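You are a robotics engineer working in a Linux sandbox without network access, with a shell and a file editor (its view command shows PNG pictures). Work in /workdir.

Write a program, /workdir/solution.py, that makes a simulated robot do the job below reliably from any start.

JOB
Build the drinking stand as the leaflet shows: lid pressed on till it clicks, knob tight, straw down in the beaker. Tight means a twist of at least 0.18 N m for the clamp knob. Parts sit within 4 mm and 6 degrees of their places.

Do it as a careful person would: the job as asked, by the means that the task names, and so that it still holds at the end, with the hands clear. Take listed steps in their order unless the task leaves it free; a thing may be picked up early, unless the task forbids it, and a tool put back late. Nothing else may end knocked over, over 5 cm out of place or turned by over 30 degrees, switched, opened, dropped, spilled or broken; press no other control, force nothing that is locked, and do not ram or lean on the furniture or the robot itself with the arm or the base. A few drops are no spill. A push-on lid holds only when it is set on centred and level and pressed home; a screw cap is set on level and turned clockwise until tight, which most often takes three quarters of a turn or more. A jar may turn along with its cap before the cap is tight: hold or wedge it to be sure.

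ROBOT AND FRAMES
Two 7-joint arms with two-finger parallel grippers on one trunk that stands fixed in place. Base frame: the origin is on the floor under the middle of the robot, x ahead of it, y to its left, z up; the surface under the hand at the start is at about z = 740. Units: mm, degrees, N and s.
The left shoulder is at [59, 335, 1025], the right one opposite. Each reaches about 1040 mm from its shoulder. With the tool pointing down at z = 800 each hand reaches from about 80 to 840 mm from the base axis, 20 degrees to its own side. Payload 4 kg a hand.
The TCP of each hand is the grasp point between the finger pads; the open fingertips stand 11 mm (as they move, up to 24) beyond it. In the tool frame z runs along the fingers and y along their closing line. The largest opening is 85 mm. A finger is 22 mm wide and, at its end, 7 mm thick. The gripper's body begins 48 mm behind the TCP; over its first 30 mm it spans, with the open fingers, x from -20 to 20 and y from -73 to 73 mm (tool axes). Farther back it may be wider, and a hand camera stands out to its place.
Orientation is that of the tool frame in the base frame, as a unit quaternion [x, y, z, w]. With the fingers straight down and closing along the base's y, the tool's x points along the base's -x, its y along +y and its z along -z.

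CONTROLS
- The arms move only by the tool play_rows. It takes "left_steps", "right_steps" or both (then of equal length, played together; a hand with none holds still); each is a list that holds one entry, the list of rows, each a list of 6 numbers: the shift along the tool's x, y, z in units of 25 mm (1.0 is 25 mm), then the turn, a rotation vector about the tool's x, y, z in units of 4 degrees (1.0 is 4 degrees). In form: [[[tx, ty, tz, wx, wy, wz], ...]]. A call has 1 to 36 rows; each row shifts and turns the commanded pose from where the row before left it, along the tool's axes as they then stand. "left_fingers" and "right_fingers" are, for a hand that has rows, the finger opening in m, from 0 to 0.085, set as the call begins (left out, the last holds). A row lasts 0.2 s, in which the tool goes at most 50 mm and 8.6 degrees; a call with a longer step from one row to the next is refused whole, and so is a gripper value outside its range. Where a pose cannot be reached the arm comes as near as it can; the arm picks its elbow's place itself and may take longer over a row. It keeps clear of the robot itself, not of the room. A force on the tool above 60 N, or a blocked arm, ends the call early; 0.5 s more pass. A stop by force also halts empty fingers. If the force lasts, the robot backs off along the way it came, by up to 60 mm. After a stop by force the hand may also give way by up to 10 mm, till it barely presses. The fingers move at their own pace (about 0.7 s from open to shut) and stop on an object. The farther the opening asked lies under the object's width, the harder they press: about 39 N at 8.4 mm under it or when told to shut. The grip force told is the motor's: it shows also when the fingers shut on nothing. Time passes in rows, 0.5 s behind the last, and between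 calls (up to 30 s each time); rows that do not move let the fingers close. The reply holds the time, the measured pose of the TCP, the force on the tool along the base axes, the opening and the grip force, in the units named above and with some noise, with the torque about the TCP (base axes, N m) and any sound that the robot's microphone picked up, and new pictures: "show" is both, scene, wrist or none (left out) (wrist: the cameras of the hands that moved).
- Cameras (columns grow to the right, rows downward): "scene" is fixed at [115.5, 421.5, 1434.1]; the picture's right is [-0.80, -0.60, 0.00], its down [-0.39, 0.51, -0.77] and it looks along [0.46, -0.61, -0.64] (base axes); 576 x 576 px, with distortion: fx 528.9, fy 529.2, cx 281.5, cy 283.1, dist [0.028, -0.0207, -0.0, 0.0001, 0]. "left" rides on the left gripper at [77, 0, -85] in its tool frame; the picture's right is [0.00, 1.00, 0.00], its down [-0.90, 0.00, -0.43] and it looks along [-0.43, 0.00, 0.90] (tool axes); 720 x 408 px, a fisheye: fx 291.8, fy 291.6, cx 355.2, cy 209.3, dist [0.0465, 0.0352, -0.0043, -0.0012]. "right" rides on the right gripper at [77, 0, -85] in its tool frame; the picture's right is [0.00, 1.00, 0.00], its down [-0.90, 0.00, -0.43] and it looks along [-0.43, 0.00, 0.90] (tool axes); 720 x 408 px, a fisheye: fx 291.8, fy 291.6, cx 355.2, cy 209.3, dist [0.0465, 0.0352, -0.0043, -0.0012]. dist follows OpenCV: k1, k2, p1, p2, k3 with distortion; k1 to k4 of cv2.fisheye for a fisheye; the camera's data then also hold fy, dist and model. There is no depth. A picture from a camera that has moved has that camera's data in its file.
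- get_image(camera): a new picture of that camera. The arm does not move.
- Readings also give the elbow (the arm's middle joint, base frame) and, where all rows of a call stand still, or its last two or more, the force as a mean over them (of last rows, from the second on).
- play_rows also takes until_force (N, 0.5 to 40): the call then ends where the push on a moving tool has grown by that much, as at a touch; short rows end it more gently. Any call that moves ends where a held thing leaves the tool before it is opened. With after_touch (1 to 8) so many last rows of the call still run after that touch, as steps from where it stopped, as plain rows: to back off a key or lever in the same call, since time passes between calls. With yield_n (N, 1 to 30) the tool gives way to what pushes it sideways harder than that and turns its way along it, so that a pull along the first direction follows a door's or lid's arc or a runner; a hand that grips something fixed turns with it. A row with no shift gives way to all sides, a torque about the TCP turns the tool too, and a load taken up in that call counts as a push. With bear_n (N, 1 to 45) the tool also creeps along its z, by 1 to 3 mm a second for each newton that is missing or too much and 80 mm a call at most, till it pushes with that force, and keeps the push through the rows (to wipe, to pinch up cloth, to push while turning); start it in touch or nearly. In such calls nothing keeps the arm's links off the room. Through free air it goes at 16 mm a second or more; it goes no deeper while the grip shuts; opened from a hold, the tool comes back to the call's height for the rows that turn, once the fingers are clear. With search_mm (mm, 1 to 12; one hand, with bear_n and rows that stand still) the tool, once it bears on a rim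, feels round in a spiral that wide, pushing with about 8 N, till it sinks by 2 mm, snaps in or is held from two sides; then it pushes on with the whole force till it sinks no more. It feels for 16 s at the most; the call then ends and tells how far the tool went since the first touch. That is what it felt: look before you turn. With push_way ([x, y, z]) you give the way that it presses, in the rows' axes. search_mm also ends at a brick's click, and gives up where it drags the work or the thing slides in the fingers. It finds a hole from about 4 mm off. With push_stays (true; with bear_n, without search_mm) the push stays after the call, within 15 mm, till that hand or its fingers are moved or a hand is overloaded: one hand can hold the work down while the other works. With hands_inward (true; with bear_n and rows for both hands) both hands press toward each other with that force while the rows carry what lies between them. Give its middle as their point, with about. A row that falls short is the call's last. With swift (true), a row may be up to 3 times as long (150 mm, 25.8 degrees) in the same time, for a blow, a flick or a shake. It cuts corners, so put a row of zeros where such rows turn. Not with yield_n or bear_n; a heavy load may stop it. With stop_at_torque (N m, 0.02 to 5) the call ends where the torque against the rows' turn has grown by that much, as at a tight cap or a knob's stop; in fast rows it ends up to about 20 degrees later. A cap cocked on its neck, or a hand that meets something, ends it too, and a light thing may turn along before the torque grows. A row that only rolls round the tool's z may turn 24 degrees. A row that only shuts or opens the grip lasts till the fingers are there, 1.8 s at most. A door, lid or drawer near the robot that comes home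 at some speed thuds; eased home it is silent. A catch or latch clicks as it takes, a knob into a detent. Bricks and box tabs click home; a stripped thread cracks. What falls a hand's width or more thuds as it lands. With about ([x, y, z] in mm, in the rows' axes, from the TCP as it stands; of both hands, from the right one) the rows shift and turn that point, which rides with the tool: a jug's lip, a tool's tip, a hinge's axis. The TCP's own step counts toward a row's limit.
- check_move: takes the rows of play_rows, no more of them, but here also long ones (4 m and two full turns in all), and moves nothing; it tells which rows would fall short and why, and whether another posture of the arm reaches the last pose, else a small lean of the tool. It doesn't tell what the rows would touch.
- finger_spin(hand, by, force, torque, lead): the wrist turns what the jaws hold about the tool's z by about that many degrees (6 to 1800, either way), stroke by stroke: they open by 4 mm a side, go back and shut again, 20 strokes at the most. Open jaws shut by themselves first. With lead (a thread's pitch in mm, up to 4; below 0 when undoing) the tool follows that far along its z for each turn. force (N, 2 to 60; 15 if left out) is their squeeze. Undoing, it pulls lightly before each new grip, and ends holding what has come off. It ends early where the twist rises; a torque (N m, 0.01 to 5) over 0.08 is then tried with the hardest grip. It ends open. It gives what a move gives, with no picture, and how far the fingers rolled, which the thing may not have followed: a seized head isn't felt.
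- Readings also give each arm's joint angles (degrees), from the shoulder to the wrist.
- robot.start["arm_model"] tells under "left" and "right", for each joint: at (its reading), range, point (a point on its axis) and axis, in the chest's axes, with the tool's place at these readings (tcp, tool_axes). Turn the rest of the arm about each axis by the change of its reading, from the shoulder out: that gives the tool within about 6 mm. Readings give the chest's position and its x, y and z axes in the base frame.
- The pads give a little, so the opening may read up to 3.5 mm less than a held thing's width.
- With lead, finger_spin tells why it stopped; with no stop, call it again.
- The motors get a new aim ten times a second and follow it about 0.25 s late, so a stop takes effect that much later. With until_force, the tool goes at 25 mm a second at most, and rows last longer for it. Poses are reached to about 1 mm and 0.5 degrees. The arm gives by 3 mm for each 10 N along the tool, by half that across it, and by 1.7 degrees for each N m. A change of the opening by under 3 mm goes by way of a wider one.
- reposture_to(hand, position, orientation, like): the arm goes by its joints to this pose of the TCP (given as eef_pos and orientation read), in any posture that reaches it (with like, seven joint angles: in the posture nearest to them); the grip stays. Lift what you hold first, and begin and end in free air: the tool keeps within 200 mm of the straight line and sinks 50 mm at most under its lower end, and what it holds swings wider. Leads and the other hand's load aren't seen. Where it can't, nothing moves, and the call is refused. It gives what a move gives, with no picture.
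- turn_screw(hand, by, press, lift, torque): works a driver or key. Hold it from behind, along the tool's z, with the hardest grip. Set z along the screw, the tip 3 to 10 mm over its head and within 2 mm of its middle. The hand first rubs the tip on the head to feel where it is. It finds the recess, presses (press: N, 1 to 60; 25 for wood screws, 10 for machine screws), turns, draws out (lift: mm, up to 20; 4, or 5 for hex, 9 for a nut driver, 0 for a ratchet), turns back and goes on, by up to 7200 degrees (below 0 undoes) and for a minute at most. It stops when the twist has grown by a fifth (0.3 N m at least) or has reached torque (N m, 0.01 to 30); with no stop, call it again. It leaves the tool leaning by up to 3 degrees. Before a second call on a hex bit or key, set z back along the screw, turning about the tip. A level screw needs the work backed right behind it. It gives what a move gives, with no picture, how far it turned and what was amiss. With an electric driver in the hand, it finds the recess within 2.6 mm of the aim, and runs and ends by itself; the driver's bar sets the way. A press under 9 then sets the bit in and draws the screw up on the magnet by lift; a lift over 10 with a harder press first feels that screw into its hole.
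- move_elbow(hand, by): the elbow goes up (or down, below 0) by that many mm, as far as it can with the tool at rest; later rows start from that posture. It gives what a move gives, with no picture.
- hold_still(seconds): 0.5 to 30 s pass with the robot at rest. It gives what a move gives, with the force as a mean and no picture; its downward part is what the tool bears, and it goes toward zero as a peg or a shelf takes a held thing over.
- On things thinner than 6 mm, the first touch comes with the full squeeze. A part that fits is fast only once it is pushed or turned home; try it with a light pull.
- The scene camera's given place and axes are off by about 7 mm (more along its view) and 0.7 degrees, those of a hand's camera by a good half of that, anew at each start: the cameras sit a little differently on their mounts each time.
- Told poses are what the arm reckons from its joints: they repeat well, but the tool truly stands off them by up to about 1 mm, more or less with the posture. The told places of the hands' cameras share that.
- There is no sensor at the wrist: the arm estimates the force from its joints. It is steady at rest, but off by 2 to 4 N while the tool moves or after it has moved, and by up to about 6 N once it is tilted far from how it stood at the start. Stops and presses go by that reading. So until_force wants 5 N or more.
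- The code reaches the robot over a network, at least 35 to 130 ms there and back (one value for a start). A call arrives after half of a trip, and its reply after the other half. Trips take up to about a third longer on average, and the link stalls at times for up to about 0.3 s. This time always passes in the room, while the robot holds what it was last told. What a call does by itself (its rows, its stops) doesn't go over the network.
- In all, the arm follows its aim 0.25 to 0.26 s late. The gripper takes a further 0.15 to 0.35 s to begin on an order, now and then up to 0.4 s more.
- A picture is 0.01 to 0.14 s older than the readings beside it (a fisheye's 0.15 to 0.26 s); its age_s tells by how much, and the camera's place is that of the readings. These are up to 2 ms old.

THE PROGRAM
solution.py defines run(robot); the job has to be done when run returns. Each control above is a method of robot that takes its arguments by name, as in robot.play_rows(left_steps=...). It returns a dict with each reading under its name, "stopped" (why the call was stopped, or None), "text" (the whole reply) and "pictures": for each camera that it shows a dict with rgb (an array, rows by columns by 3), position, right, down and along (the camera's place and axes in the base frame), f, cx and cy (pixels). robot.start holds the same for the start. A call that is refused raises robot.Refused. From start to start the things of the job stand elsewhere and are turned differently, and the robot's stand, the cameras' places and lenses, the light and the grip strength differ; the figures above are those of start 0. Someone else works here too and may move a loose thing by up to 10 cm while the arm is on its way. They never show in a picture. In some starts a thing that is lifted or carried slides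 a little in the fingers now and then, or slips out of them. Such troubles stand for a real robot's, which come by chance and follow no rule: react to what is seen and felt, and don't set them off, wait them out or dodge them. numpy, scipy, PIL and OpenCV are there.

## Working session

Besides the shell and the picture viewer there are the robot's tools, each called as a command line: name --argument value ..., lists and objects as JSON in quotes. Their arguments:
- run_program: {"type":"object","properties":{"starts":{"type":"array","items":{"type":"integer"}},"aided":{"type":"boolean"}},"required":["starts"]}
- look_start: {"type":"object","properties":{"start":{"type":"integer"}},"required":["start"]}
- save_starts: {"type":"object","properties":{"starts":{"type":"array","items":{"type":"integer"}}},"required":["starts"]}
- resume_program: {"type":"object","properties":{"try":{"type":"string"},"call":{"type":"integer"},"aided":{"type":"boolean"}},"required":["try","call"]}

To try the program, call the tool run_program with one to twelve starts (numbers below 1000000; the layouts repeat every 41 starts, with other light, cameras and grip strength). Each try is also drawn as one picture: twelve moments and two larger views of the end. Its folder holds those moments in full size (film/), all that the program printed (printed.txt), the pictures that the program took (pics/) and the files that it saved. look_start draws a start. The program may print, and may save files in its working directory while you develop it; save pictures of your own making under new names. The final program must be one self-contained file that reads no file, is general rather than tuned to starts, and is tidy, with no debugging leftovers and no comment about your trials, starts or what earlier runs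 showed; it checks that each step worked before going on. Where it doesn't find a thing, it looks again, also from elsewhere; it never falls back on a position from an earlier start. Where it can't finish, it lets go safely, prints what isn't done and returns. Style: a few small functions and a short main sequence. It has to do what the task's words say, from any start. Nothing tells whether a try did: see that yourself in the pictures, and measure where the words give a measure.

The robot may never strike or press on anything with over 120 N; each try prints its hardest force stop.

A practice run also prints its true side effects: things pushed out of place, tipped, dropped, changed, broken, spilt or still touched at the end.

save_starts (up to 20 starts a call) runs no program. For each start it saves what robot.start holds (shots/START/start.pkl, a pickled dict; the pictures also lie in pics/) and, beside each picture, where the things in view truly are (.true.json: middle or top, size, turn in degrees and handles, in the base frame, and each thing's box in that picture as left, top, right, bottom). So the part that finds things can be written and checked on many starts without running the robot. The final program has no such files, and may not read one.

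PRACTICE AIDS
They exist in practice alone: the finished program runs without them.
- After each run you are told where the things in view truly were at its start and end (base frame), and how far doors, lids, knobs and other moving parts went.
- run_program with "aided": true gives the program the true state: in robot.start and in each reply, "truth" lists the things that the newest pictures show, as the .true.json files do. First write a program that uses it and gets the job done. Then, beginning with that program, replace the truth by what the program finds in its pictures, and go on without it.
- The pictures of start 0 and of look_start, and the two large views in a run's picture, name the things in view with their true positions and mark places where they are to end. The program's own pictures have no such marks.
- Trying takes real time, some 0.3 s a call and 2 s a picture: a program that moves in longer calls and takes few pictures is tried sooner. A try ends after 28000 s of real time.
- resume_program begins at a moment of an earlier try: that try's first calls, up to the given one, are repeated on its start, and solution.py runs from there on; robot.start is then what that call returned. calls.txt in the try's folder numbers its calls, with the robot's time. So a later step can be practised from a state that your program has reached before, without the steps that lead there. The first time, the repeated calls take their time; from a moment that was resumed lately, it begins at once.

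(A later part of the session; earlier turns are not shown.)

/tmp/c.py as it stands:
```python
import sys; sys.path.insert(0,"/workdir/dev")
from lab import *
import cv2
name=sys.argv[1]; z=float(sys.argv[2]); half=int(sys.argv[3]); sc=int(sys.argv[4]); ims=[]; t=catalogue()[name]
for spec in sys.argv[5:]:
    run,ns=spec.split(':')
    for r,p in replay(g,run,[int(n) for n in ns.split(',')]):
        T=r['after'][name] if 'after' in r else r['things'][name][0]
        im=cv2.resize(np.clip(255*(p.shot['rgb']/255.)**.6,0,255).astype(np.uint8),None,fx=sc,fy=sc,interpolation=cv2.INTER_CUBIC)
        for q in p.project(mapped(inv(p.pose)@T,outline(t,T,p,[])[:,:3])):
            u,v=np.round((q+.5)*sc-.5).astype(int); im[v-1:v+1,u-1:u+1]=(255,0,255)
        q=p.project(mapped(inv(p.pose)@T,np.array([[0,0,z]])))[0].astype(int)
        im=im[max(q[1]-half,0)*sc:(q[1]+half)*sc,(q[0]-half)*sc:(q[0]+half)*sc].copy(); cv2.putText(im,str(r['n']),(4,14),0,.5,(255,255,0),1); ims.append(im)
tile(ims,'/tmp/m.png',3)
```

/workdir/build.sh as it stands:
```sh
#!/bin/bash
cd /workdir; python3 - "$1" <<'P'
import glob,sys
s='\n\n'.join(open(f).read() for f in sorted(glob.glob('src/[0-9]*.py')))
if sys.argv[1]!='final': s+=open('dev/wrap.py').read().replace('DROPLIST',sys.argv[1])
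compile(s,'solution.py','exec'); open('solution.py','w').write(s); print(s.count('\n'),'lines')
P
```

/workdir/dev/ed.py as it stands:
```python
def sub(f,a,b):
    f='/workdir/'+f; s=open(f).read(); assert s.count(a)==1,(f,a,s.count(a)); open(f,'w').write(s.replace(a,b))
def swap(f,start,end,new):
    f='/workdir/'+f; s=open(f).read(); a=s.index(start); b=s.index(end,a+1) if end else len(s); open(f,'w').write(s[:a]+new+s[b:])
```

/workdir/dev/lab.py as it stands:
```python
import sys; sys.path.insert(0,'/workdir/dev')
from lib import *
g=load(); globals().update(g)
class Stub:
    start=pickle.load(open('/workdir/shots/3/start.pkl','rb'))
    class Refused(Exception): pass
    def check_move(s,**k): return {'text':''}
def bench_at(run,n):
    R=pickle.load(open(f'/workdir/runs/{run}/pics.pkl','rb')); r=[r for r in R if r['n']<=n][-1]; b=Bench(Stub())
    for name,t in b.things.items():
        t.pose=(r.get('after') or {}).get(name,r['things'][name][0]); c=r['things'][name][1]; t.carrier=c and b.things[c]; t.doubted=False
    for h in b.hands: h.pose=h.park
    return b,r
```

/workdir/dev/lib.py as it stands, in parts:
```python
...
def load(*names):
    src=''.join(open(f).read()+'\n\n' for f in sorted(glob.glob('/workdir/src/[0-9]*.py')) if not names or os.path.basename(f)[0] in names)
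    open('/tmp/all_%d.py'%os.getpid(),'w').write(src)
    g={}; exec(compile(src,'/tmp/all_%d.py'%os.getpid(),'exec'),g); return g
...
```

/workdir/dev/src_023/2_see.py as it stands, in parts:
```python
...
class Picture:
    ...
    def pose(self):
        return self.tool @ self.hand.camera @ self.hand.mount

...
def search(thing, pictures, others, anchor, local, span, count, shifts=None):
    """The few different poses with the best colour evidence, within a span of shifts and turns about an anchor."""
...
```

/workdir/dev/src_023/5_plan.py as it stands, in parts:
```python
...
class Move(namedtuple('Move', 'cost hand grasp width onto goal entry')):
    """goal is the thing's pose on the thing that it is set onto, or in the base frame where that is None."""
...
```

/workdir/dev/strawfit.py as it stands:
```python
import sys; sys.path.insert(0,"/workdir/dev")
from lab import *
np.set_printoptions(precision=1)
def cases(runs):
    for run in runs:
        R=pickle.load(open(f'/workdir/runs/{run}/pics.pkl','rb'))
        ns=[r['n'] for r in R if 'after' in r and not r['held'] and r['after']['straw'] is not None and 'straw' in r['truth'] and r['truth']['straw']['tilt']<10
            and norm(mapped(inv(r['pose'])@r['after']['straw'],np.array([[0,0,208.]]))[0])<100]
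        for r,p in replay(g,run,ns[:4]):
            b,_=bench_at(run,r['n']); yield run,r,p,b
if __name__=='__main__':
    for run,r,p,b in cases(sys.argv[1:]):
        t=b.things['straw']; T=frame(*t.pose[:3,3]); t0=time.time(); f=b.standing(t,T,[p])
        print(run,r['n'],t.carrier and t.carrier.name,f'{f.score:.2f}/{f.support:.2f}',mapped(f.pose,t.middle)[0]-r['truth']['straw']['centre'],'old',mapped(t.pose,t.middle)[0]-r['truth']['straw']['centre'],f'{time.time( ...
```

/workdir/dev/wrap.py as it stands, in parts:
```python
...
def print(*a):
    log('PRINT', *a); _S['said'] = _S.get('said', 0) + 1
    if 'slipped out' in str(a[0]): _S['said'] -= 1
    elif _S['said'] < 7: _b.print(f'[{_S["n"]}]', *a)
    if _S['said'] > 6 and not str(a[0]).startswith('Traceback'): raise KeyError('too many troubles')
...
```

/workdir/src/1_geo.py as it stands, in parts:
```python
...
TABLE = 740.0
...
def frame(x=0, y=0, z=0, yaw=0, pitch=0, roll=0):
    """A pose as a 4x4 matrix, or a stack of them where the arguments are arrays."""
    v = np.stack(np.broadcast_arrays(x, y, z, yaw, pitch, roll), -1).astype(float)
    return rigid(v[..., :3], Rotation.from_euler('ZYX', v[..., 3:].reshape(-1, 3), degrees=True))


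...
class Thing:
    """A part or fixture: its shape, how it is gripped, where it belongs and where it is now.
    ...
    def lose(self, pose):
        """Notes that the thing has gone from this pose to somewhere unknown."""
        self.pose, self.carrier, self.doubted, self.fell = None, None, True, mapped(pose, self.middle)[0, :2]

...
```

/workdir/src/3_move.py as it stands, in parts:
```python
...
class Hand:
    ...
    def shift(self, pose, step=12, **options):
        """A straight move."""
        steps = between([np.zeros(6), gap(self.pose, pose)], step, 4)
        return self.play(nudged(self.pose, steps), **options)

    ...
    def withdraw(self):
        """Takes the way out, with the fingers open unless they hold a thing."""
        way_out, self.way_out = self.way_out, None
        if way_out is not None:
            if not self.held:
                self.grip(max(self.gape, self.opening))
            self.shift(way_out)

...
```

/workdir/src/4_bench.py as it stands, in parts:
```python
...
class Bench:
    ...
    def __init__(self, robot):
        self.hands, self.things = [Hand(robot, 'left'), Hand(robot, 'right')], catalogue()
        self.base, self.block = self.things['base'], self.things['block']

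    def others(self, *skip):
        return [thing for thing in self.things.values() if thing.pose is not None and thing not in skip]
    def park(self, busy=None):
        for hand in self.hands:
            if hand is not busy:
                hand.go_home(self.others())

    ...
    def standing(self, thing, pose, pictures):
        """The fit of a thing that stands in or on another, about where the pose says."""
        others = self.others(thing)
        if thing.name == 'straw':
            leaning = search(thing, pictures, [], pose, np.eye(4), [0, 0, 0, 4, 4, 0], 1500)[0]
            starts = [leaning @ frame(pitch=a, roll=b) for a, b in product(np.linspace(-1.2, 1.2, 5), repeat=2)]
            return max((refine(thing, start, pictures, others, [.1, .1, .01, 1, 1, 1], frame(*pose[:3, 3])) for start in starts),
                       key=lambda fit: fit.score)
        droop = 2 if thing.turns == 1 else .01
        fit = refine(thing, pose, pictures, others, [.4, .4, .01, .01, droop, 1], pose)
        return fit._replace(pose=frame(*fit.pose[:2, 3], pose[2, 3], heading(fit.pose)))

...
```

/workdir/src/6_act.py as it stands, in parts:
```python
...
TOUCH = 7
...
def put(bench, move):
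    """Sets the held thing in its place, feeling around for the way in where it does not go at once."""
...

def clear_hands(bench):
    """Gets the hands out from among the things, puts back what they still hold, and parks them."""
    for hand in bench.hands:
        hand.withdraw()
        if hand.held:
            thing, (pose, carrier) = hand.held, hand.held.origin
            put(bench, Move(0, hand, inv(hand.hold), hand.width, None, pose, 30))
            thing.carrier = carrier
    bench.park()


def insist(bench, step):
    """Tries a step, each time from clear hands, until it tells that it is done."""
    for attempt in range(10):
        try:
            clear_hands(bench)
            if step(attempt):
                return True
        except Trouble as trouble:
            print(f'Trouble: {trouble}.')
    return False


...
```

```bash
cd /workdir && python3 - <<'E'
import sys; sys.path.insert(0,'dev')
from ed import *
swap('src/6_act.py','def clear_hands(','def insist(','''def put_back(bench, hand):
    """Returns the held thing to where it came from or, where that has failed, sets it down on what is under it."""
    thing = hand.held
    origin, thing.origin = thing.origin, None
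    if origin:
        put(bench, Move(0, hand, inv(hand.hold), hand.width, None, origin[0], 30))
        thing.carrier = origin[1]
    else:
        hand.way_out = hand.pose
        hand.shift(frame(z=TABLE - hand.pose[2, 3]) @ hand.pose, until_force=1.5 * TOUCH)
        hand.held = None
        thing.lose(hand.pose @ hand.hold)
        hand.withdraw()


def clear_hands(bench):
    """Gets the hands out from among the things, empties them and parks them."""
    for hand in bench.hands:
        hand.withdraw()
        if hand.held:
            put_back(bench, hand)
    bench.park()


''')
E
./build.sh
```

```text
1272 lines
```

run_program --starts '[10,11,41,42,43,44,45,46,47,59]' --aided true

```text
start 10: the program ran to its end; ended at 894 s after 404 calls; force stops 0; side effects: none; picture: runs/024_start10/film.png
truly, at the start (base frame, mm): square post middle [575.0, -237.0, 831.0], turned -88.0 degrees; beaker ring middle [359.0, 135.0, 748.0], turned -28.0 degrees; spacer tube middle [551.0, 181.0, 790.0], turned -55.0 degrees; slim beaker middle [500.0, 108.0, 796.0], turned 123.0 degrees; straw guide middle [340.0, -270.0, 748.0], turned -100.0 degrees; steel straw middle [577.0, -305.0, 857.0], turned -88.0 degrees; beaker lid middle [447.0, 254.0, 752.0], turned 25.0 degrees; clamp knob middle [501.0, -240.0, 752.0], turned -175.0 degrees; parts block middle [577.0, -267.0, 755.0], turned -88.0 degrees; stand base middle [510.0, -40.0, 759.0], turned -90.0 degrees; leaflet middle [765.0, -52.0, 873.0], turned -93.0 degrees
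truly, at the end (base frame, mm): square post middle [510.0, 10.0, 839.0], turned -90.0 degrees; beaker ring middle [511.0, -39.0, 792.0], turned -89.0 degrees; spacer tube middle [510.0, 10.0, 850.0], turned 0.0 degrees; slim beaker middle [510.0, -68.0, 808.0], turned 111.0 degrees; straw guide middle [510.0, -27.0, 908.0], turned -90.0 degrees; steel straw middle [511.0, -68.0, 868.0], turned -91.0 degrees; beaker lid middle [510.0, -68.0, 870.0], turned 13.0 degrees; clamp knob middle [510.0, 10.0, 928.0], turned -170.0 degrees
[361] Trouble: the straw is not in its place.
po-2.2 ri-1.0 sp-0.2 be-1.3 li1.0 gu-0.8 kn-1.2 st0.2 | cpu 108

start 11: the program ran to its end; ended at 844 s after 381 calls; force stops 0; side effects: none; picture: runs/024_start11/film.png
truly, at the start (base frame, mm): square post middle [518.0, -259.0, 831.0], turned -56.0 degrees; beaker ring middle [344.0, -163.0, 748.0], turned -127.0 degrees; spacer tube middle [543.0, 73.0, 790.0], turned -85.0 degrees; slim beaker middle [355.0, 61.0, 796.0], turned 85.0 degrees; straw guide middle [432.0, -529.0, 748.0], turned 47.0 degrees; steel straw middle [555.0, -316.0, 857.0], turned -56.0 degrees; beaker lid middle [362.0, 199.0, 752.0], turned -173.0 degrees; clamp knob middle [623.0, -399.0, 752.0], turned -166.0 degrees; parts block middle [535.0, -284.0, 755.0], turned -56.0 degrees; stand base middle [510.0, -90.0, 759.0], turned -90.0 degrees; leaflet middle [764.0, -49.0, 873.0], turned -99.0 degrees
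truly, at the end (base frame, mm): square post middle [510.0, -40.0, 839.0], turned -88.0 degrees; beaker ring middle [512.0, -89.0, 792.0], turned -88.0 degrees; spacer tube middle [510.0, -40.0, 850.0], turned -88.0 degrees; slim beaker middle [512.0, -119.0, 808.0], turned 105.0 degrees; straw guide middle [511.0, -77.0, 908.0], turned -88.0 degrees; steel straw middle [512.0, -119.0, 869.0], turned -30.0 degrees; beaker lid middle [512.0, -119.0, 870.0], turned -158.0 degrees; clamp knob middle [510.0, -40.0, 928.0], turned -169.0 degrees; parts block middle [535.0, -284.0, 755.0], turned -56.0 degrees
[338] Trouble: the straw is not in its place.
po0.0 ri-0.9 ri0.2 sp-2.0 be-0.6 li1.4 gu0.0 kn-0.3 st0.2 | cpu 84

start 41: the program ran to its end; ended at 753 s after 349 calls; force stops 0; side effects: none; picture: runs/024_start41/film.png
truly, at the start (base frame, mm): square post middle [503.0, -294.0, 831.0], turned -66.0 degrees; beaker ring middle [421.0, 22.0, 748.0], turned 82.0 degrees; spacer tube middle [593.0, 41.0, 790.0], turned -64.0 degrees; slim beaker middle [595.0, 109.0, 796.0], turned 5.0 degrees; straw guide middle [693.0, -43.0, 748.0], turned 100.0 degrees; steel straw middle [530.0, -356.0, 857.0], turned -66.0 degrees; beaker lid middle [525.0, 200.0, 752.0], turned 89.0 degrees; clamp knob middle [411.0, -213.0, 752.0], turned -178.0 degrees; parts block middle [515.0, -321.0, 755.0], turned -66.0 degrees; stand base middle [560.0, -140.0, 759.0], turned -90.0 degrees
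truly, at the end (base frame, mm): square post middle [560.0, -90.0, 839.0], turned -90.0 degrees; beaker ring middle [560.0, -139.0, 792.0], turned -90.0 degrees; spacer tube middle [560.0, -90.0, 850.0], turned -90.0 degrees; slim beaker middle [559.0, -168.0, 808.0], turned 9.0 degrees; straw guide middle [560.0, -127.0, 908.0], turned -90.0 degrees; steel straw middle [559.0, -169.0, 869.0], turned -50.0 degrees; beaker lid middle [559.0, -168.0, 870.0], turned 92.0 degrees; clamp knob middle [560.0, -90.0, 928.0], turned 130.0 degrees; parts block middle [515.0, -321.0, 755.0], turned -66.0 degrees; tomato pizza slice middle [470.0, 720.0, 763.0], turned -87.0 degrees
[306] Trouble: the straw is not in its place.
po0.0 ri-0.7 sp-0.2 be-1.6 li0.9 gu-1.1 kn-0.1 st-0.3 | cpu 78

start 42: the program ran to its end; ended at 670 s after 305 calls; force stops 0; side effects: none; picture: runs/024_start42/film.png
truly, at the start (base frame, mm): square post middle [509.0, -208.0, 831.0], turned -75.0 degrees; beaker ring middle [404.0, 115.0, 748.0], turned -4.0 degrees; spacer tube middle [535.0, 92.0, 790.0], turned -117.0 degrees; slim beaker middle [659.0, 229.0, 796.0], turned 79.0 degrees; straw guide middle [649.0, 4.0, 748.0], turned 63.0 degrees; steel straw middle [526.0, -274.0, 857.0], turned -75.0 degrees; beaker lid middle [397.0, 222.0, 752.0], turned 66.0 degrees; clamp knob middle [341.0, -200.0, 752.0], turned 67.0 degrees; parts block middle [517.0, -237.0, 755.0], turned -75.0 degrees; stand base middle [510.0, -40.0, 759.0], turned -90.0 degrees; leaflet middle [819.0, -7.0, 873.0], turned -91.0 degrees
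truly, at the end (base frame, mm): square post middle [510.0, 10.0, 839.0], turned -91.0 degrees; beaker ring middle [509.0, -39.0, 792.0], turned -91.0 degrees; spacer tube middle [510.0, 10.0, 850.0], turned -91.0 degrees; slim beaker middle [508.0, -67.0, 808.0], turned 47.0 degrees; straw guide middle [509.0, -27.0, 908.0], turned -91.0 degrees; steel straw middle [508.0, -67.0, 868.0], turned -60.0 degrees; beaker lid middle [508.0, -67.0, 870.0], turned 60.0 degrees; clamp knob middle [510.0, 10.0, 928.0], turned 52.0 degrees; parts block middle [517.0, -237.0, 755.0], turned -75.0 degrees
po-0.2 ri-1.1 sp-0.7 be-1.1 li0.8 gu-0.0 kn-0.8 st-0.4 | cpu 54

start 43: the program ran to its end; ended at 846 s after 402 calls; force stops 0; side effects: none; picture: runs/024_start43/film.png
truly, at the start (base frame, mm): square post middle [584.0, -366.0, 831.0], turned -60.0 degrees; beaker ring middle [362.0, 50.0, 748.0], turned -21.0 degrees; spacer tube middle [540.0, 14.0, 790.0], turned -88.0 degrees; slim beaker middle [396.0, 291.0, 796.0], turned -158.0 degrees; straw guide middle [338.0, -205.0, 748.0], turned -50.0 degrees; steel straw middle [617.0, -426.0, 857.0], turned -60.0 degrees; beaker lid middle [374.0, 191.0, 752.0], turned -106.0 degrees; clamp knob middle [352.0, -589.0, 752.0], turned -35.0 degrees; parts block middle [599.0, -392.0, 755.0], turned -60.0 degrees; stand base middle [510.0, -140.0, 759.0], turned -90.0 degrees; leaflet middle [829.0, -207.0, 873.0], turned -85.0 degrees
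truly, at the end (base frame, mm): square post middle [510.0, -90.0, 839.0], turned 91.0 degrees; beaker ring middle [511.0, -139.0, 792.0], turned -89.0 degrees; spacer tube middle [510.0, -90.0, 850.0], turned -89.0 degrees; slim beaker middle [510.0, -168.0, 808.0], turned -153.0 degrees; straw guide middle [511.0, -127.0, 908.0], turned -89.0 degrees; steel straw middle [510.0, -169.0, 868.0], turned -30.0 degrees; beaker lid middle [510.0, -168.0, 870.0], turned -154.0 degrees; clamp knob middle [510.0, -90.0, 928.0], turned -13.0 degrees; tomato pizza slice middle [420.0, 720.0, 763.0], turned -87.0 degrees; parts block middle [599.0, -392.0, 755.0], turned -60.0 degrees; serving board middle [470.0, 720.0, 746.0], turned -90.0 degrees
[359] Trouble: the straw is not in its place.
po-1.7 ri-0.1 sp-0.1 be-0.2 li0.5 gu0.1 kn-0.3 st-0.1 | cpu 106

start 44: the program ran to its end; ended at 676 s after 308 calls; force stops 0; side effects: none; picture: runs/024_start44/film.png
truly, at the start (base frame, mm): square post middle [518.0, -320.0, 831.0], turned -67.0 degrees; beaker ring middle [369.0, 9.0, 748.0], turned -127.0 degrees; spacer tube middle [470.0, 57.0, 790.0], turned -108.0 degrees; slim beaker middle [331.0, 142.0, 796.0], turned -114.0 degrees; straw guide middle [363.0, -159.0, 748.0], turned 21.0 degrees; steel straw middle [544.0, -383.0, 857.0], turned -67.0 degrees; beaker lid middle [601.0, 102.0, 752.0], turned -92.0 degrees; clamp knob middle [384.0, -592.0, 752.0], turned 67.0 degrees; parts block middle [530.0, -347.0, 755.0], turned -67.0 degrees; stand base middle [510.0, -140.0, 759.0], turned -90.0 degrees; leaflet middle [783.0, -191.0, 873.0], turned -89.0 degrees
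truly, at the end (base frame, mm): square post middle [510.0, -90.0, 839.0], turned -91.0 degrees; beaker ring middle [509.0, -139.0, 792.0], turned -91.0 degrees; spacer tube middle [510.0, -90.0, 850.0], turned -91.0 degrees; slim beaker middle [509.0, -169.0, 808.0], turned -138.0 degrees; straw guide middle [509.0, -127.0, 908.0], turned -91.0 degrees; steel straw middle [508.0, -169.0, 868.0], turned -29.0 degrees; beaker lid middle [509.0, -169.0, 870.0], turned -88.0 degrees; clamp knob middle [510.0, -90.0, 928.0], turned 91.0 degrees; parts block middle [530.0, -347.0, 755.0], turned -67.0 degrees; tomato pizza slice middle [420.0, 720.0, 763.0], turned -87.0 degrees; serving board middle [470.0, 720.0, 746.0], turned -90.0 degrees
po-0.4 ri-0.4 sp0.1 be-0.6 li0.4 gu-0.6 kn-0.5 st-0.0 | cpu 51

start 45: the program ran to its end; ended at 809 s after 388 calls; force stops 0; side effects: none; picture: runs/024_start45/film.png
truly, at the start (base frame, mm): square post middle [684.0, -369.0, 831.0], turned -113.0 degrees; beaker ring middle [613.0, 107.0, 748.0], turned -153.0 degrees; spacer tube middle [592.0, -73.0, 790.0], turned -91.0 degrees; slim beaker middle [753.0, 142.0, 796.0], turned 144.0 degrees; straw guide middle [468.0, -318.0, 748.0], turned -180.0 degrees; steel straw middle [656.0, -431.0, 857.0], turned -113.0 degrees; beaker lid middle [488.0, -25.0, 752.0], turned -151.0 degrees; clamp knob middle [406.0, -554.0, 752.0], turned 174.0 degrees; parts block middle [672.0, -396.0, 755.0], turned -113.0 degrees; stand base middle [610.0, -190.0, 759.0], turned -90.0 degrees
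truly, at the end (base frame, mm): square post middle [610.0, -140.0, 839.0], turned -180.0 degrees; beaker ring middle [611.0, -189.0, 792.0], turned -90.0 degrees; spacer tube middle [610.0, -140.0, 850.0], turned 0.0 degrees; slim beaker middle [609.0, -218.0, 808.0], turned 131.0 degrees; straw guide middle [610.0, -177.0, 908.0], turned -90.0 degrees; steel straw middle [609.0, -218.0, 868.0], turned -120.0 degrees; beaker lid middle [609.0, -218.0, 870.0], turned 169.0 degrees; clamp knob middle [610.0, -140.0, 928.0], turned 164.0 degrees; tomato pizza slice middle [520.0, 670.0, 763.0], turned -87.0 degrees
[343] Trouble: the straw is not in its place.
po0.2 ri-0.2 ri-0.0 sp-0.3 be-0.3 li1.4 gu-0.9 kn-0.3 st-0.3 | cpu 80

start 46: the program ran to its end; ended at 883 s after 408 calls; force stops 0; side effects: none; picture: runs/024_start46/film.png
truly, at the start (base frame, mm): square post middle [645.0, -197.0, 831.0], turned -115.0 degrees; beaker ring middle [419.0, 144.0, 748.0], turned 11.0 degrees; spacer tube middle [536.0, 126.0, 790.0], turned -105.0 degrees; slim beaker middle [594.0, 333.0, 796.0], turned -131.0 degrees; straw guide middle [392.0, -341.0, 748.0], turned 32.0 degrees; steel straw middle [616.0, -258.0, 857.0], turned -115.0 degrees; beaker lid middle [482.0, 262.0, 752.0], turned -125.0 degrees; clamp knob middle [419.0, -196.0, 752.0], turned 25.0 degrees; parts block middle [633.0, -224.0, 755.0], turned -115.0 degrees; stand base middle [560.0, -40.0, 759.0], turned -90.0 degrees
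truly, at the end (base frame, mm): square post middle [560.0, 10.0, 839.0], turned -90.0 degrees; beaker ring middle [561.0, -39.0, 792.0], turned -89.0 degrees; spacer tube middle [560.0, 10.0, 850.0], turned -90.0 degrees; slim beaker middle [560.0, -68.0, 808.0], turned -157.0 degrees; straw guide middle [560.0, -27.0, 908.0], turned -90.0 degrees; steel straw middle [559.0, -69.0, 868.0], turned -122.0 degrees; beaker lid middle [560.0, -68.0, 870.0], turned -137.0 degrees; clamp knob middle [560.0, 10.0, 928.0], turned -15.0 degrees
[365] Trouble: the straw is not in its place.
po0.5 ri-1.3 ri0.5 sp-0.1 be-1.2 li1.6 gu0.3 kn0.0 st-4.2 | cpu 89

start 47: the program ran to its end; ended at 781 s after 378 calls; force stops 0; side effects: none; picture: runs/024_start47/film.png
truly, at the start (base frame, mm): square post middle [615.0, -280.0, 831.0], turned -61.0 degrees; beaker ring middle [707.0, 167.0, 748.0], turned 29.0 degrees; spacer tube middle [549.0, 68.0, 790.0], turned -125.0 degrees; slim beaker middle [675.0, -14.0, 796.0], turned 118.0 degrees; straw guide middle [418.0, -229.0, 748.0], turned -4.0 degrees; steel straw middle [647.0, -340.0, 857.0], turned -61.0 degrees; beaker lid middle [396.0, 333.0, 752.0], turned -81.0 degrees; clamp knob middle [397.0, -330.0, 752.0], turned 58.0 degrees; parts block middle [629.0, -306.0, 755.0], turned -61.0 degrees; stand base middle [560.0, -90.0, 759.0], turned -90.0 degrees
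truly, at the end (base frame, mm): square post middle [560.0, -40.0, 839.0], turned -89.0 degrees; beaker ring middle [561.0, -89.0, 792.0], turned -89.0 degrees; spacer tube middle [560.0, -40.0, 850.0], turned -89.0 degrees; slim beaker middle [560.0, -118.0, 808.0], turned 111.0 degrees; straw guide middle [561.0, -77.0, 908.0], turned -90.0 degrees; steel straw middle [560.0, -119.0, 868.0], turned -30.0 degrees; beaker lid middle [560.0, -118.0, 870.0], turned -58.0 degrees; clamp knob middle [560.0, -40.0, 928.0], turned 24.0 degrees
[335] Trouble: the straw is not in its place.
po0.2 ri-0.1 ri-0.1 sp0.3 be-0.0 li2.0 gu0.3 kn0.0 st0.1 | cpu 81

start 59: the program ran to its end; ended at 679 s after 310 calls; force stops 0; side effects: none; picture: runs/024_start59/film.png
truly, at the start (base frame, mm): square post middle [509.0, -208.0, 831.0], turned -67.0 degrees; beaker ring middle [333.0, 121.0, 748.0], turned -163.0 degrees; spacer tube middle [632.0, 203.0, 790.0], turned -107.0 degrees; slim beaker middle [651.0, 83.0, 796.0], turned -107.0 degrees; straw guide middle [656.0, -213.0, 748.0], turned -45.0 degrees; steel straw middle [535.0, -271.0, 857.0], turned -67.0 degrees; beaker lid middle [489.0, 216.0, 752.0], turned -143.0 degrees; clamp knob middle [345.0, -158.0, 752.0], turned 6.0 degrees; parts block middle [521.0, -236.0, 755.0], turned -67.0 degrees; leaflet middle [821.0, 117.0, 873.0], turned -87.0 degrees; stand base middle [510.0, 10.0, 759.0], turned -90.0 degrees
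truly, at the end (base frame, mm): square post middle [510.0, 60.0, 839.0], turned -89.0 degrees; beaker ring middle [511.0, 11.0, 792.0], turned -89.0 degrees; spacer tube middle [510.0, 60.0, 850.0], turned -179.0 degrees; slim beaker middle [510.0, -19.0, 808.0], turned -106.0 degrees; straw guide middle [511.0, 23.0, 908.0], turned -89.0 degrees; steel straw middle [511.0, -19.0, 869.0], turned -60.0 degrees; beaker lid middle [510.0, -19.0, 870.0], turned -153.0 degrees; clamp knob middle [510.0, 60.0, 928.0], turned 0.0 degrees
po0.1 ri-1.4 sp-0.1 be-0.7 li0.9 gu-0.7 kn-0.6 st-0.1 | cpu 51
```

```bash
cd /workdir && cp -r src dev/src_024; grep -h "seated straw" runs/024*/log.txt | cut -c1-200; grep -c "slipped" runs/024*/log.txt | tr '\n' ' '; python3 /tmp/c.py straw 203 40 6 024_start10:361 024_start41:306 024_start46:365
```

```text
[361] seated straw False 0.43/0.10 0.53/0.18 0.52/0.17 0.66/0.34 0.55/0.24 n58  ERR [-1.6  0.6 -0.3] rel [ 0.4 -0.4 -0.  -0.   0.  -0. ]
[338] seated straw False 0.46/0.12 0.47/0.12 0.70/0.35 0.45/0.15 0.49/0.18 n58  ERR [-0.2  0.7 -1.3] tilt1 rel [-0.   2.2 -0.  -0.   0.  -0. ]
[306] seated straw False 0.42/0.09 0.46/0.14 0.45/0.13 0.42/0.14 0.37/0.16 n82  ERR [-0.4  0.  -1.3] tilt1 rel [-0.3 -0.7 -0.   0.   0.   0. ]
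[302] seated straw True 0.45/0.11 0.50/0.15 0.57/0.25 0.50/0.19 0.48/0.29 n62  ERR [ 6.8 10.2 -1. ] rel [-0.1  0.  -0.  -3.2 -5.5 -0. ]
[359] seated straw False 0.47/0.12 0.50/0.15 0.57/0.23 0.46/0.13 0.60/0.34 n60  ERR [ 1.6  1.6 -0.3] rel [ 0.5  1.5 -0.  -0.   0.  -0. ]
[305] seated straw True 0.44/0.10 0.47/0.14 0.57/0.22 0.48/0.17 0.69/0.36 n62  ERR [ 7.8 11.5 -1. ] rel [ 0.  -0.5  0.  -3.6 -5.3  0. ]
[343] seated straw False 0.48/0.15 0.49/0.17 0.54/0.24 0.45/0.18 0.45/0.19 n81  ERR [ 0.2  1.  -0.3] rel [-0.2 -0.6  0.  -0.  -0.   0. ]
[365] seated straw False 0.42/0.09 0.46/0.17 0.48/0.18 0.42/0.16 0.44/0.18 n81  ERR [ 0.3  1.7 -0.3] tilt2 rel [ 0.2 -0.9 -0.   0.   0.   0. ]
[335] seated straw False 0.45/0.10 0.43/0.09 0.43/0.08 0.51/0.17 0.41/0.21 n68  ERR [ 0.3  0.9 -0.3] rel [ 0.3  0.2 -0.  -0.   0.   0. ]
[307] seated straw True 0.55/0.18 0.52/0.17 0.70/0.33 0.72/0.35 0.48/0.22 n62  ERR [ 8.2 13.8 -2.3] tilt1 rel [-0.9  1.5 -0.  -4.  -6.7 -0. ]
runs/024_start10/log.txt:1 runs/024_start11/log.txt:0 runs/024_start41/log.txt:0 runs/024_start42/log.txt:0 runs/024_start43/log.txt:1 runs/024_start44/log.txt:0 runs/024_start45/log.txt:0 runs/024_start46/log.txt:0 runs/024_start47/log.txt:0 runs/024_start59/log.txt:0 
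```

View /tmp/m.png

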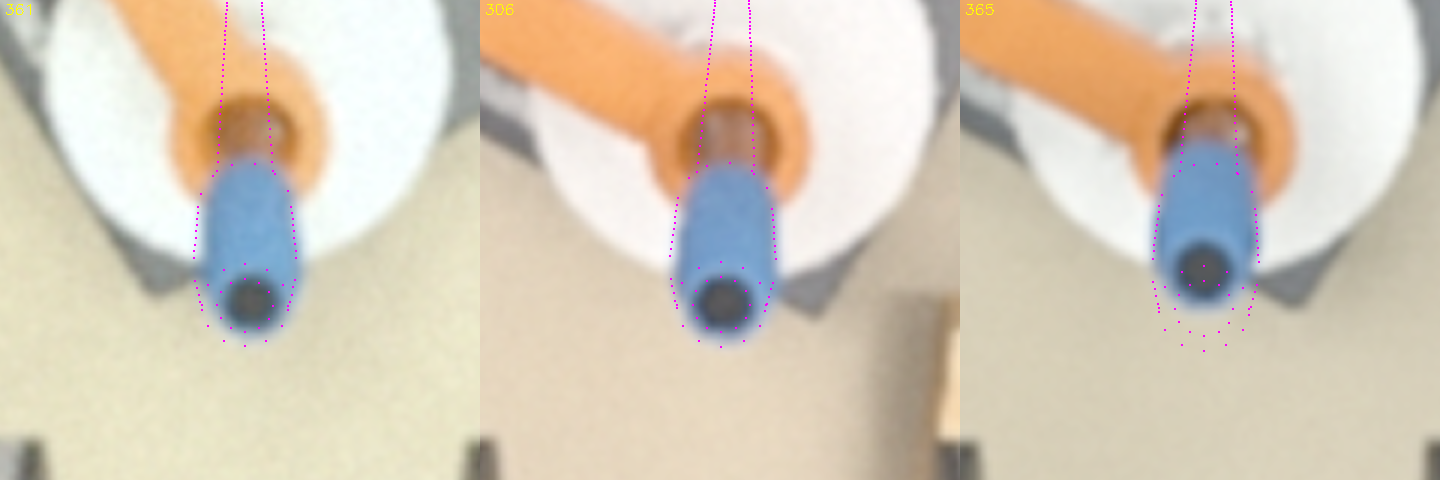

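```bash
cd /workdir && python3 - <<'E'
import sys; sys.path.insert(0,'dev')
from ed import *
sub('src/4_bench.py',"leaning = search(thing, pictures, [], pose,","leaning = search(self.blue_tip, pictures, [], pose,")
sub('src/4_bench.py',"product(np.linspace(-1.2, 1.2, 5), repeat=2)","product((-.6, 0, .6), repeat=2)")
sub('src/4_bench.py',"""self.things['base'], self.things['block']
""","""self.things['base'], self.things['block']
        self.blue_tip = Thing('blue tip', self.things['straw'].solids[1:])
""")
sub('dev/strawfit.py',"[0])<100]","[0])<100 and r['n']>250]")
E
python3 dev/strawfit.py $(ls runs | grep ^024) | cut -c1-100
```

```text
024_start10 341 block 0.80/0.71 [ 0.4  0.1 -1.3] old [ 0.4  0.1 -1.3] 0.2s
024_start10 345 block 1.07/0.69 [ 0.1  0.2 -1.3] old [ 0.1  0.2 -1.3] 0.2s
024_start10 361 base 0.73/0.58 [-1.3  0.5 -0.3] old [-1.6  0.6 -0.3] 0.2s
024_start11 318 block 1.31/0.70 [-0.3  0.2 -1.3] old [-0.3  0.1 -1.3] 0.2s
024_start11 322 block 1.25/0.71 [-0.6 -0.  -1.3] old [-0.6 -0.  -1.3] 0.1s
024_start11 338 base 1.14/0.66 [ 0.2  0.5 -1.3] old [-0.2  0.7 -1.3] 0.2s
024_start41 286 block 1.36/0.76 [-2.3 -0.2 -1.3] old [-2.3 -0.2 -1.3] 0.1s
024_start41 290 block 1.38/0.72 [-1.9 -0.3 -1.3] old [-1.9 -0.4 -1.3] 0.1s
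024_start41 306 base 1.03/0.61 [-0.3 -0.2 -1.3] old [-0.4  0.  -1.3] 0.2s
024_start42 282 block 1.36/0.74 [-1.7  0.3 -1.3] old [-1.7  0.3 -1.3] 0.1s
024_start42 286 block 1.34/0.73 [-1.5  0.3 -1.3] old [-1.5  0.3 -1.3] 0.2s
024_start42 302 base 1.12/0.60 [-0.3 -0.4 -0.3] old [ 0.5 -0.5 -0.3] 0.2s
024_start43 339 block 1.35/0.79 [-0.5  0.3 -1.3] old [-0.5  0.3 -1.3] 0.1s
024_start43 343 block 1.39/0.79 [-0.6  0.4 -1.3] old [-0.6  0.4 -1.3] 0.1s
024_start43 359 base 1.11/0.63 [ 1.1  1.1 -0.3] old [ 1.6  1.6 -0.3] 0.2s
024_start44 285 block 1.30/0.77 [ 0.2  0.4 -1.3] old [ 0.2  0.4 -1.3] 0.1s
024_start44 289 block 1.42/0.77 [ 0.   0.2 -1.3] old [ 0.   0.1 -1.3] 0.1s
024_start44 305 base 1.07/0.67 [ 0.2  0.7 -0.3] old [ 0.8  1.2 -0.3] 0.2s
024_start45 323 block 1.09/0.79 [-0.4  1.  -0.3] old [-0.4  1.  -0.3] 0.1s
024_start45 327 block 1.44/0.78 [-0.3  0.3 -0.3] old [-0.3  0.3 -0.3] 0.1s
024_start45 343 base 0.81/0.69 [-0.1  0.6 -0.3] old [ 0.2  1.  -0.3] 0.2s
024_start46 342 block 1.26/0.77 [-0.3 -0.2 -1.3] old [-0.3 -0.2 -1.3] 0.2s
024_start46 346 block 1.28/0.75 [-0.2 -0.4 -1.3] old [-0.2 -0.4 -1.3] 0.1s
024_start46 365 base 1.07/0.65 [ 1.9  2.6 -0.3] old [ 0.3  1.7 -0.3] 0.2s
024_start47 315 block 1.27/0.70 [-0.9 -0.2 -1.3] old [-0.9 -0.2 -1.3] 0.2s
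024_start47 319 block 1.24/0.71 [-0.5 -0.3 -1.3] old [-0.5 -0.3 -1.3] 0.1s
024_start47 335 base 0.99/0.60 [ 0.3  0.4 -0.3] old [ 0.3  0.9 -0.3] 0.2s
024_start59 287 block 1.39/0.74 [-0.8 -0.9 -1.3] old [-0.8 -0.9 -1.3] 0.1s
024_start59 291 block 1.46/0.80 [-0.9 -1.3 -1.3] old [-0.9 -1.3 -1.3] 0.2s
024_start59 307 base 1.19/0.71 [ 0.2  0.6 -1.3] old [ 0.3  0.7 -1.3] 0.2s
```

```bash
cd /workdir && ./build.sh "post ring spacer lid guide knob straw"
```

```text
1273 lines
```

run_program --starts '[48,49,50,53]' --aided true

```text
start 48: the program ran to its end; ended at 1826 s after 933 calls; force stops 0; side effects: none; picture: runs/025_start48/film.png
truly, at the start (base frame, mm): square post middle [698.0, -343.0, 831.0], turned -85.0 degrees; beaker ring middle [530.0, 62.0, 748.0], turned 89.0 degrees; spacer tube middle [630.0, 52.0, 790.0], turned -106.0 degrees; slim beaker middle [499.0, 207.0, 796.0], turned -39.0 degrees; straw guide middle [554.0, -406.0, 748.0], turned 54.0 degrees; steel straw middle [703.0, -411.0, 857.0], turned -85.0 degrees; beaker lid middle [741.0, 160.0, 752.0], turned 27.0 degrees; clamp knob middle [601.0, -492.0, 752.0], turned 95.0 degrees; stand base middle [660.0, -190.0, 759.0], turned -90.0 degrees; parts block middle [700.0, -373.0, 755.0], turned -85.0 degrees
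truly, at the end (base frame, mm): square post middle [660.0, -140.0, 839.0], turned -89.0 degrees; beaker ring middle [662.0, -189.0, 792.0], turned -88.0 degrees; spacer tube middle [660.0, -140.0, 850.0], turned -179.0 degrees; slim beaker middle [661.0, -219.0, 808.0], turned -68.0 degrees; straw guide middle [661.0, -177.0, 908.0], turned -89.0 degrees; steel straw middle [661.0, -219.0, 869.0], turned 20.0 degrees; beaker lid middle [661.0, -219.0, 870.0], turned 36.0 degrees; clamp knob middle [660.0, -140.0, 928.0], turned -147.0 degrees; tomato pizza slice middle [570.0, 670.0, 763.0], turned -87.0 degrees
[222] Trouble: the ring has slid too far in the fingers.
[245] Trouble: the ring is not where it was.
!post (773, 84) po0.9 !ring (748, 0) ri-0.2 ri0.0 !spacer (790, 0) sp-0.1 be-0.1 li1.6 !guide (748, 0) gu-0.1 !knob (752, 180) kn1.1 kn-1.1 kn-0.1 !straw (749, 92) st159.9 st159.7 st1.5 | cpu 316

start 49: the program ran to its end; ended at 2093 s after 1044 calls; force stops 0; side effects: none; picture: runs/025_start49/film.png
truly, at the start (base frame, mm): square post middle [709.0, -265.0, 831.0], turned -113.0 degrees; beaker ring middle [401.0, 78.0, 748.0], turned 75.0 degrees; spacer tube middle [571.0, 99.0, 790.0], turned -62.0 degrees; slim beaker middle [607.0, 225.0, 796.0], turned 175.0 degrees; straw guide middle [568.0, -255.0, 748.0], turned -145.0 degrees; steel straw middle [681.0, -327.0, 857.0], turned -113.0 degrees; beaker lid middle [450.0, 309.0, 752.0], turned -163.0 degrees; clamp knob middle [386.0, -295.0, 752.0], turned -154.0 degrees; stand base middle [560.0, -40.0, 759.0], turned -90.0 degrees; leaflet middle [806.0, 47.0, 873.0], turned -100.0 degrees; parts block middle [697.0, -292.0, 755.0], turned -113.0 degrees
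truly, at the end (base frame, mm): square post middle [560.0, 10.0, 839.0], turned -90.0 degrees; beaker ring middle [561.0, -39.0, 792.0], turned -89.0 degrees; spacer tube middle [560.0, 10.0, 850.0], turned -1.0 degrees; slim beaker middle [561.0, -68.0, 808.0], turned 150.0 degrees; straw guide middle [560.0, -27.0, 908.0], turned -90.0 degrees; steel straw middle [670.0, -113.0, 745.0], turned 168.0 degrees; beaker lid middle [561.0, -68.0, 870.0], turned -168.0 degrees; clamp knob middle [560.0, 10.0, 928.0], turned 70.0 degrees
[456] Trouble: the guide is not where it was.
[837] Trouble: no way to bring the straw to the stand.
[877] Trouble: no way to bring the straw to the stand.
[917] Trouble: no way to bring the straw to the stand.
[957] Trouble: no way to bring the straw to the stand.
[997] Trouble: no way to bring the straw to the stand.
KeyError('too many troubles')
!post (826, 0) po-0.5 !ring (748, 0) ri112.8 ri-0.6 !spacer (756, 90) sp0.9 be-1.0 !lid (752, 0) li0.1 !guide (754, 7) gu0.0 !knob (752, 180) kn0.3 kn-1.6 kn-0.1 !straw (745, 89) | cpu 404

start 50: the program ran to its end; ended at 1304 s after 676 calls; force stops 0; side effects: none; picture: runs/025_start50/film.png
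truly, at the start (base frame, mm): square post middle [679.0, -377.0, 831.0], turned -91.0 degrees; beaker ring middle [523.0, 39.0, 748.0], turned 66.0 degrees; spacer tube middle [721.0, -34.0, 790.0], turned -59.0 degrees; slim beaker middle [647.0, -21.0, 796.0], turned 24.0 degrees; straw guide middle [504.0, -269.0, 748.0], turned -179.0 degrees; steel straw middle [677.0, -445.0, 857.0], turned -91.0 degrees; beaker lid middle [505.0, 184.0, 752.0], turned -18.0 degrees; clamp knob middle [666.0, -599.0, 752.0], turned -116.0 degrees; stand base middle [660.0, -190.0, 759.0], turned -90.0 degrees; parts block middle [678.0, -407.0, 755.0], turned -91.0 degrees
truly, at the end (base frame, mm): square post middle [578.0, -496.0, 751.0], turned 73.0 degrees; beaker ring middle [523.0, 39.0, 748.0], turned 66.0 degrees; spacer tube middle [721.0, -34.0, 790.0], turned -59.0 degrees; slim beaker middle [647.0, -21.0, 796.0], turned 24.0 degrees; straw guide middle [504.0, -269.0, 748.0], turned -179.0 degrees; steel straw middle [676.0, -439.0, 857.0], turned -89.0 degrees; beaker lid middle [505.0, 184.0, 752.0], turned -18.0 degrees; clamp knob middle [666.0, -599.0, 752.0], turned -116.0 degrees
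[193] Trouble: the post is not to be seen.
[273] Trouble: the post is not to be seen.
[353] Trouble: the post is not to be seen.
[433] Trouble: the post is not to be seen.
[513] Trouble: the post is not to be seen.
[593] Trouble: the post is not to be seen.
KeyError('too many troubles')
!post (751, 93) | cpu 365

start 53: the program ran to its end; ended at 2058 s after 1094 calls; force stops 0; side effects: ds knob on the floor; picture: runs/025_start53/film.png
truly, at the start (base frame, mm): square post middle [705.0, -246.0, 831.0], turned -96.0 degrees; beaker ring middle [538.0, 190.0, 748.0], turned 87.0 degrees; spacer tube middle [746.0, 180.0, 790.0], turned -104.0 degrees; slim beaker middle [635.0, 321.0, 796.0], turned -1.0 degrees; straw guide middle [463.0, -15.0, 748.0], turned -145.0 degrees; steel straw middle [696.0, -314.0, 857.0], turned -96.0 degrees; beaker lid middle [399.0, 186.0, 752.0], turned -75.0 degrees; clamp knob middle [423.0, -378.0, 752.0], turned -113.0 degrees; parts block middle [702.0, -276.0, 755.0], turned -96.0 degrees; stand base middle [610.0, 10.0, 759.0], turned -90.0 degrees
truly, at the end (base frame, mm): square post middle [610.0, 60.0, 839.0], turned -89.0 degrees; beaker ring middle [610.0, 11.0, 792.0], turned -89.0 degrees; spacer tube middle [610.0, 60.0, 850.0], turned 1.0 degrees; slim beaker middle [610.0, -19.0, 808.0], turned -20.0 degrees; straw guide middle [610.0, 22.0, 907.0], turned -89.0 degrees; steel straw middle [696.0, -314.0, 857.0], turned -96.0 degrees; beaker lid middle [610.0, -19.0, 870.0], turned -92.0 degrees
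[764] Trouble: the knob is not to be seen.
[836] Trouble: the knob is not to be seen.
[869] Trouble: the knob is not where it was.
[924] Trouble: the knob is not to be seen.
[981] Trouble: the knob is not where it was.
[1036] Trouble: the knob is not to be seen.
KeyError('too many troubles')
!post (757, 87) po23.3 po20.7 po19.3 po18.3 po17.8 po18.1 po19.3 po18.0 po17.9 po17.4 po18.0 po18.0 po-5.5 !ring (755, 15) ri-0.4 !spacer (752, 90) sp1.9 sp-0.7 be-0.5 !lid (752, 0) li1.8 !guide (907, 19) gu-0.7 !knob (16, 70) | cpu 514
```

```bash
cd /workdir && grep -E "FORCED|LANDED|find post" runs/025_start50/log.txt | cut -c1-200 | head -12; python3 - <<'E'
import pickle
R=pickle.load(open('/workdir/runs/025_start50/pics.pkl','rb'))
print([(r['n'],r['side'][0],'post' in r['truth']) for r in R if 100<r['n']<200])
E
grep -E "FORCED|LANDED" runs/025_start53/log.txt | tail -2;  dev/L 025_start49 770 840 ' at |repos|find (leaf|block|base)' 170 | tail -8
```

```text
[27] find post  block [ 677.8 -376.9  745. ] [ 0. -0.  1.] 0.24/0.17 1.20/0.71 0.34/0.13 n952
[53] find post  block [ 678.  -376.7  745. ] [0. 0. 1.] 0.27/0.20 1.16/0.64 0.42/0.16 n888
[79] find post  block [ 678.4 -376.9  745. ] [0. 0. 1.] 0.28/0.18 1.04/0.58 0.50/0.21 n906
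[122] FORCED DROP post [ 678.7 -376.5  923.2]
[124] LANDED post ([578.0, -496.0, 751.0], 93)
[152] find post DOUBT None None None 0.28/0.18 0.26/0.16 0.41/0.12 0.63/0.18 0.59/0.16 n824
[178] find post  None [ 554.6 -569.4  746.9] [0.3 1.  0. ] 0.28/0.20 0.24/0.14 0.30/0.14 0.79/0.29 0.90/0.38 n648
[190] find post DOUBT None [ 554.6 -569.4  746.9] [0.3 1.  0. ] 0.28/0.20 0.24/0.14 0.30/0.12 0.82/0.41 0.66/0.25 n647
[218] find post  None [ 555.5 -569.5  748.5] [0.3 1.  0. ] 0.21/0.15 0.28/0.15 0.38/0.15 0.97/0.52 0.80/0.33 n787
[230] find post DOUBT None [ 555.5 -569.5  748.5] [0.3 1.  0. ] 0.21/0.15 0.26/0.13 0.35/0.12 0.89/0.49 0.41/0.03 n787
[258] find post DOUBT None [ 555.5 -569.5  748.5] [0.3 1.  0. ] 0.25/0.15 0.16/0.08 0.39/0.10 0.75/0.43 0.66/0.27 n746
[270] find post DOUBT None [ 555.5 -569.5  748.5] [0.3 1.  0. ] 0.25/0.15 0.18/0.09 0.34/0.08 0.80/0.45 0.67/0.27 n750
[(103, 'l', True), (107, 'l', True), (115, 'r', True), (119, 'r', True), (131, 'l', True), (135, 'l', True), (139, 'l', True), (144, 'r', True), (148, 'r', True), (152, 'r', True), (157, 'l', True), (161, 'l', True), (165, 'l', True), (170, 'r', True), (174, 'r', True), (178, 'r', True), (182, 'r', True), (186, 'r', True), (190, 'r', True), (197, 'l', True)]
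[687] FORCED DROP knob [439.7 -76.4 817.4]
[689] LANDED knob ([1048.0, 448.0, 16.0], 70)
[789] see block 1.45/0.87 n131 ERR [-0.3 0.6 -0.2] yaw -0.4 
[794] FORCED DROP straw [ 637. -243.3 1063.1]
[795] play_rows right [ 618.4 -199.2 1088.7] op 22.4 F [0.3, 0.1, -0.3] ['heard: thud']
[796] LANDED straw ([670.0, -113.0, 745.0], 89)
[796] PRINT Trouble: the straw slipped out.
[822] find straw None [ 645.3 -220.8 742.7] [0.2 1. 0. ] 0.29/0.12 0.27/0.12 0.29/0.14 0.29/0.15 0.27/0.12 n158
[834] find straw None [ 645.6 -221.7 742.9] [0.2 1. 0. ] 0.23/0.10 0.23/0.09 0.24/0.11 0.25/0.13 0.24/0.13 n265
[837] PRINT Trouble: no way to bring the straw to the stand.
```

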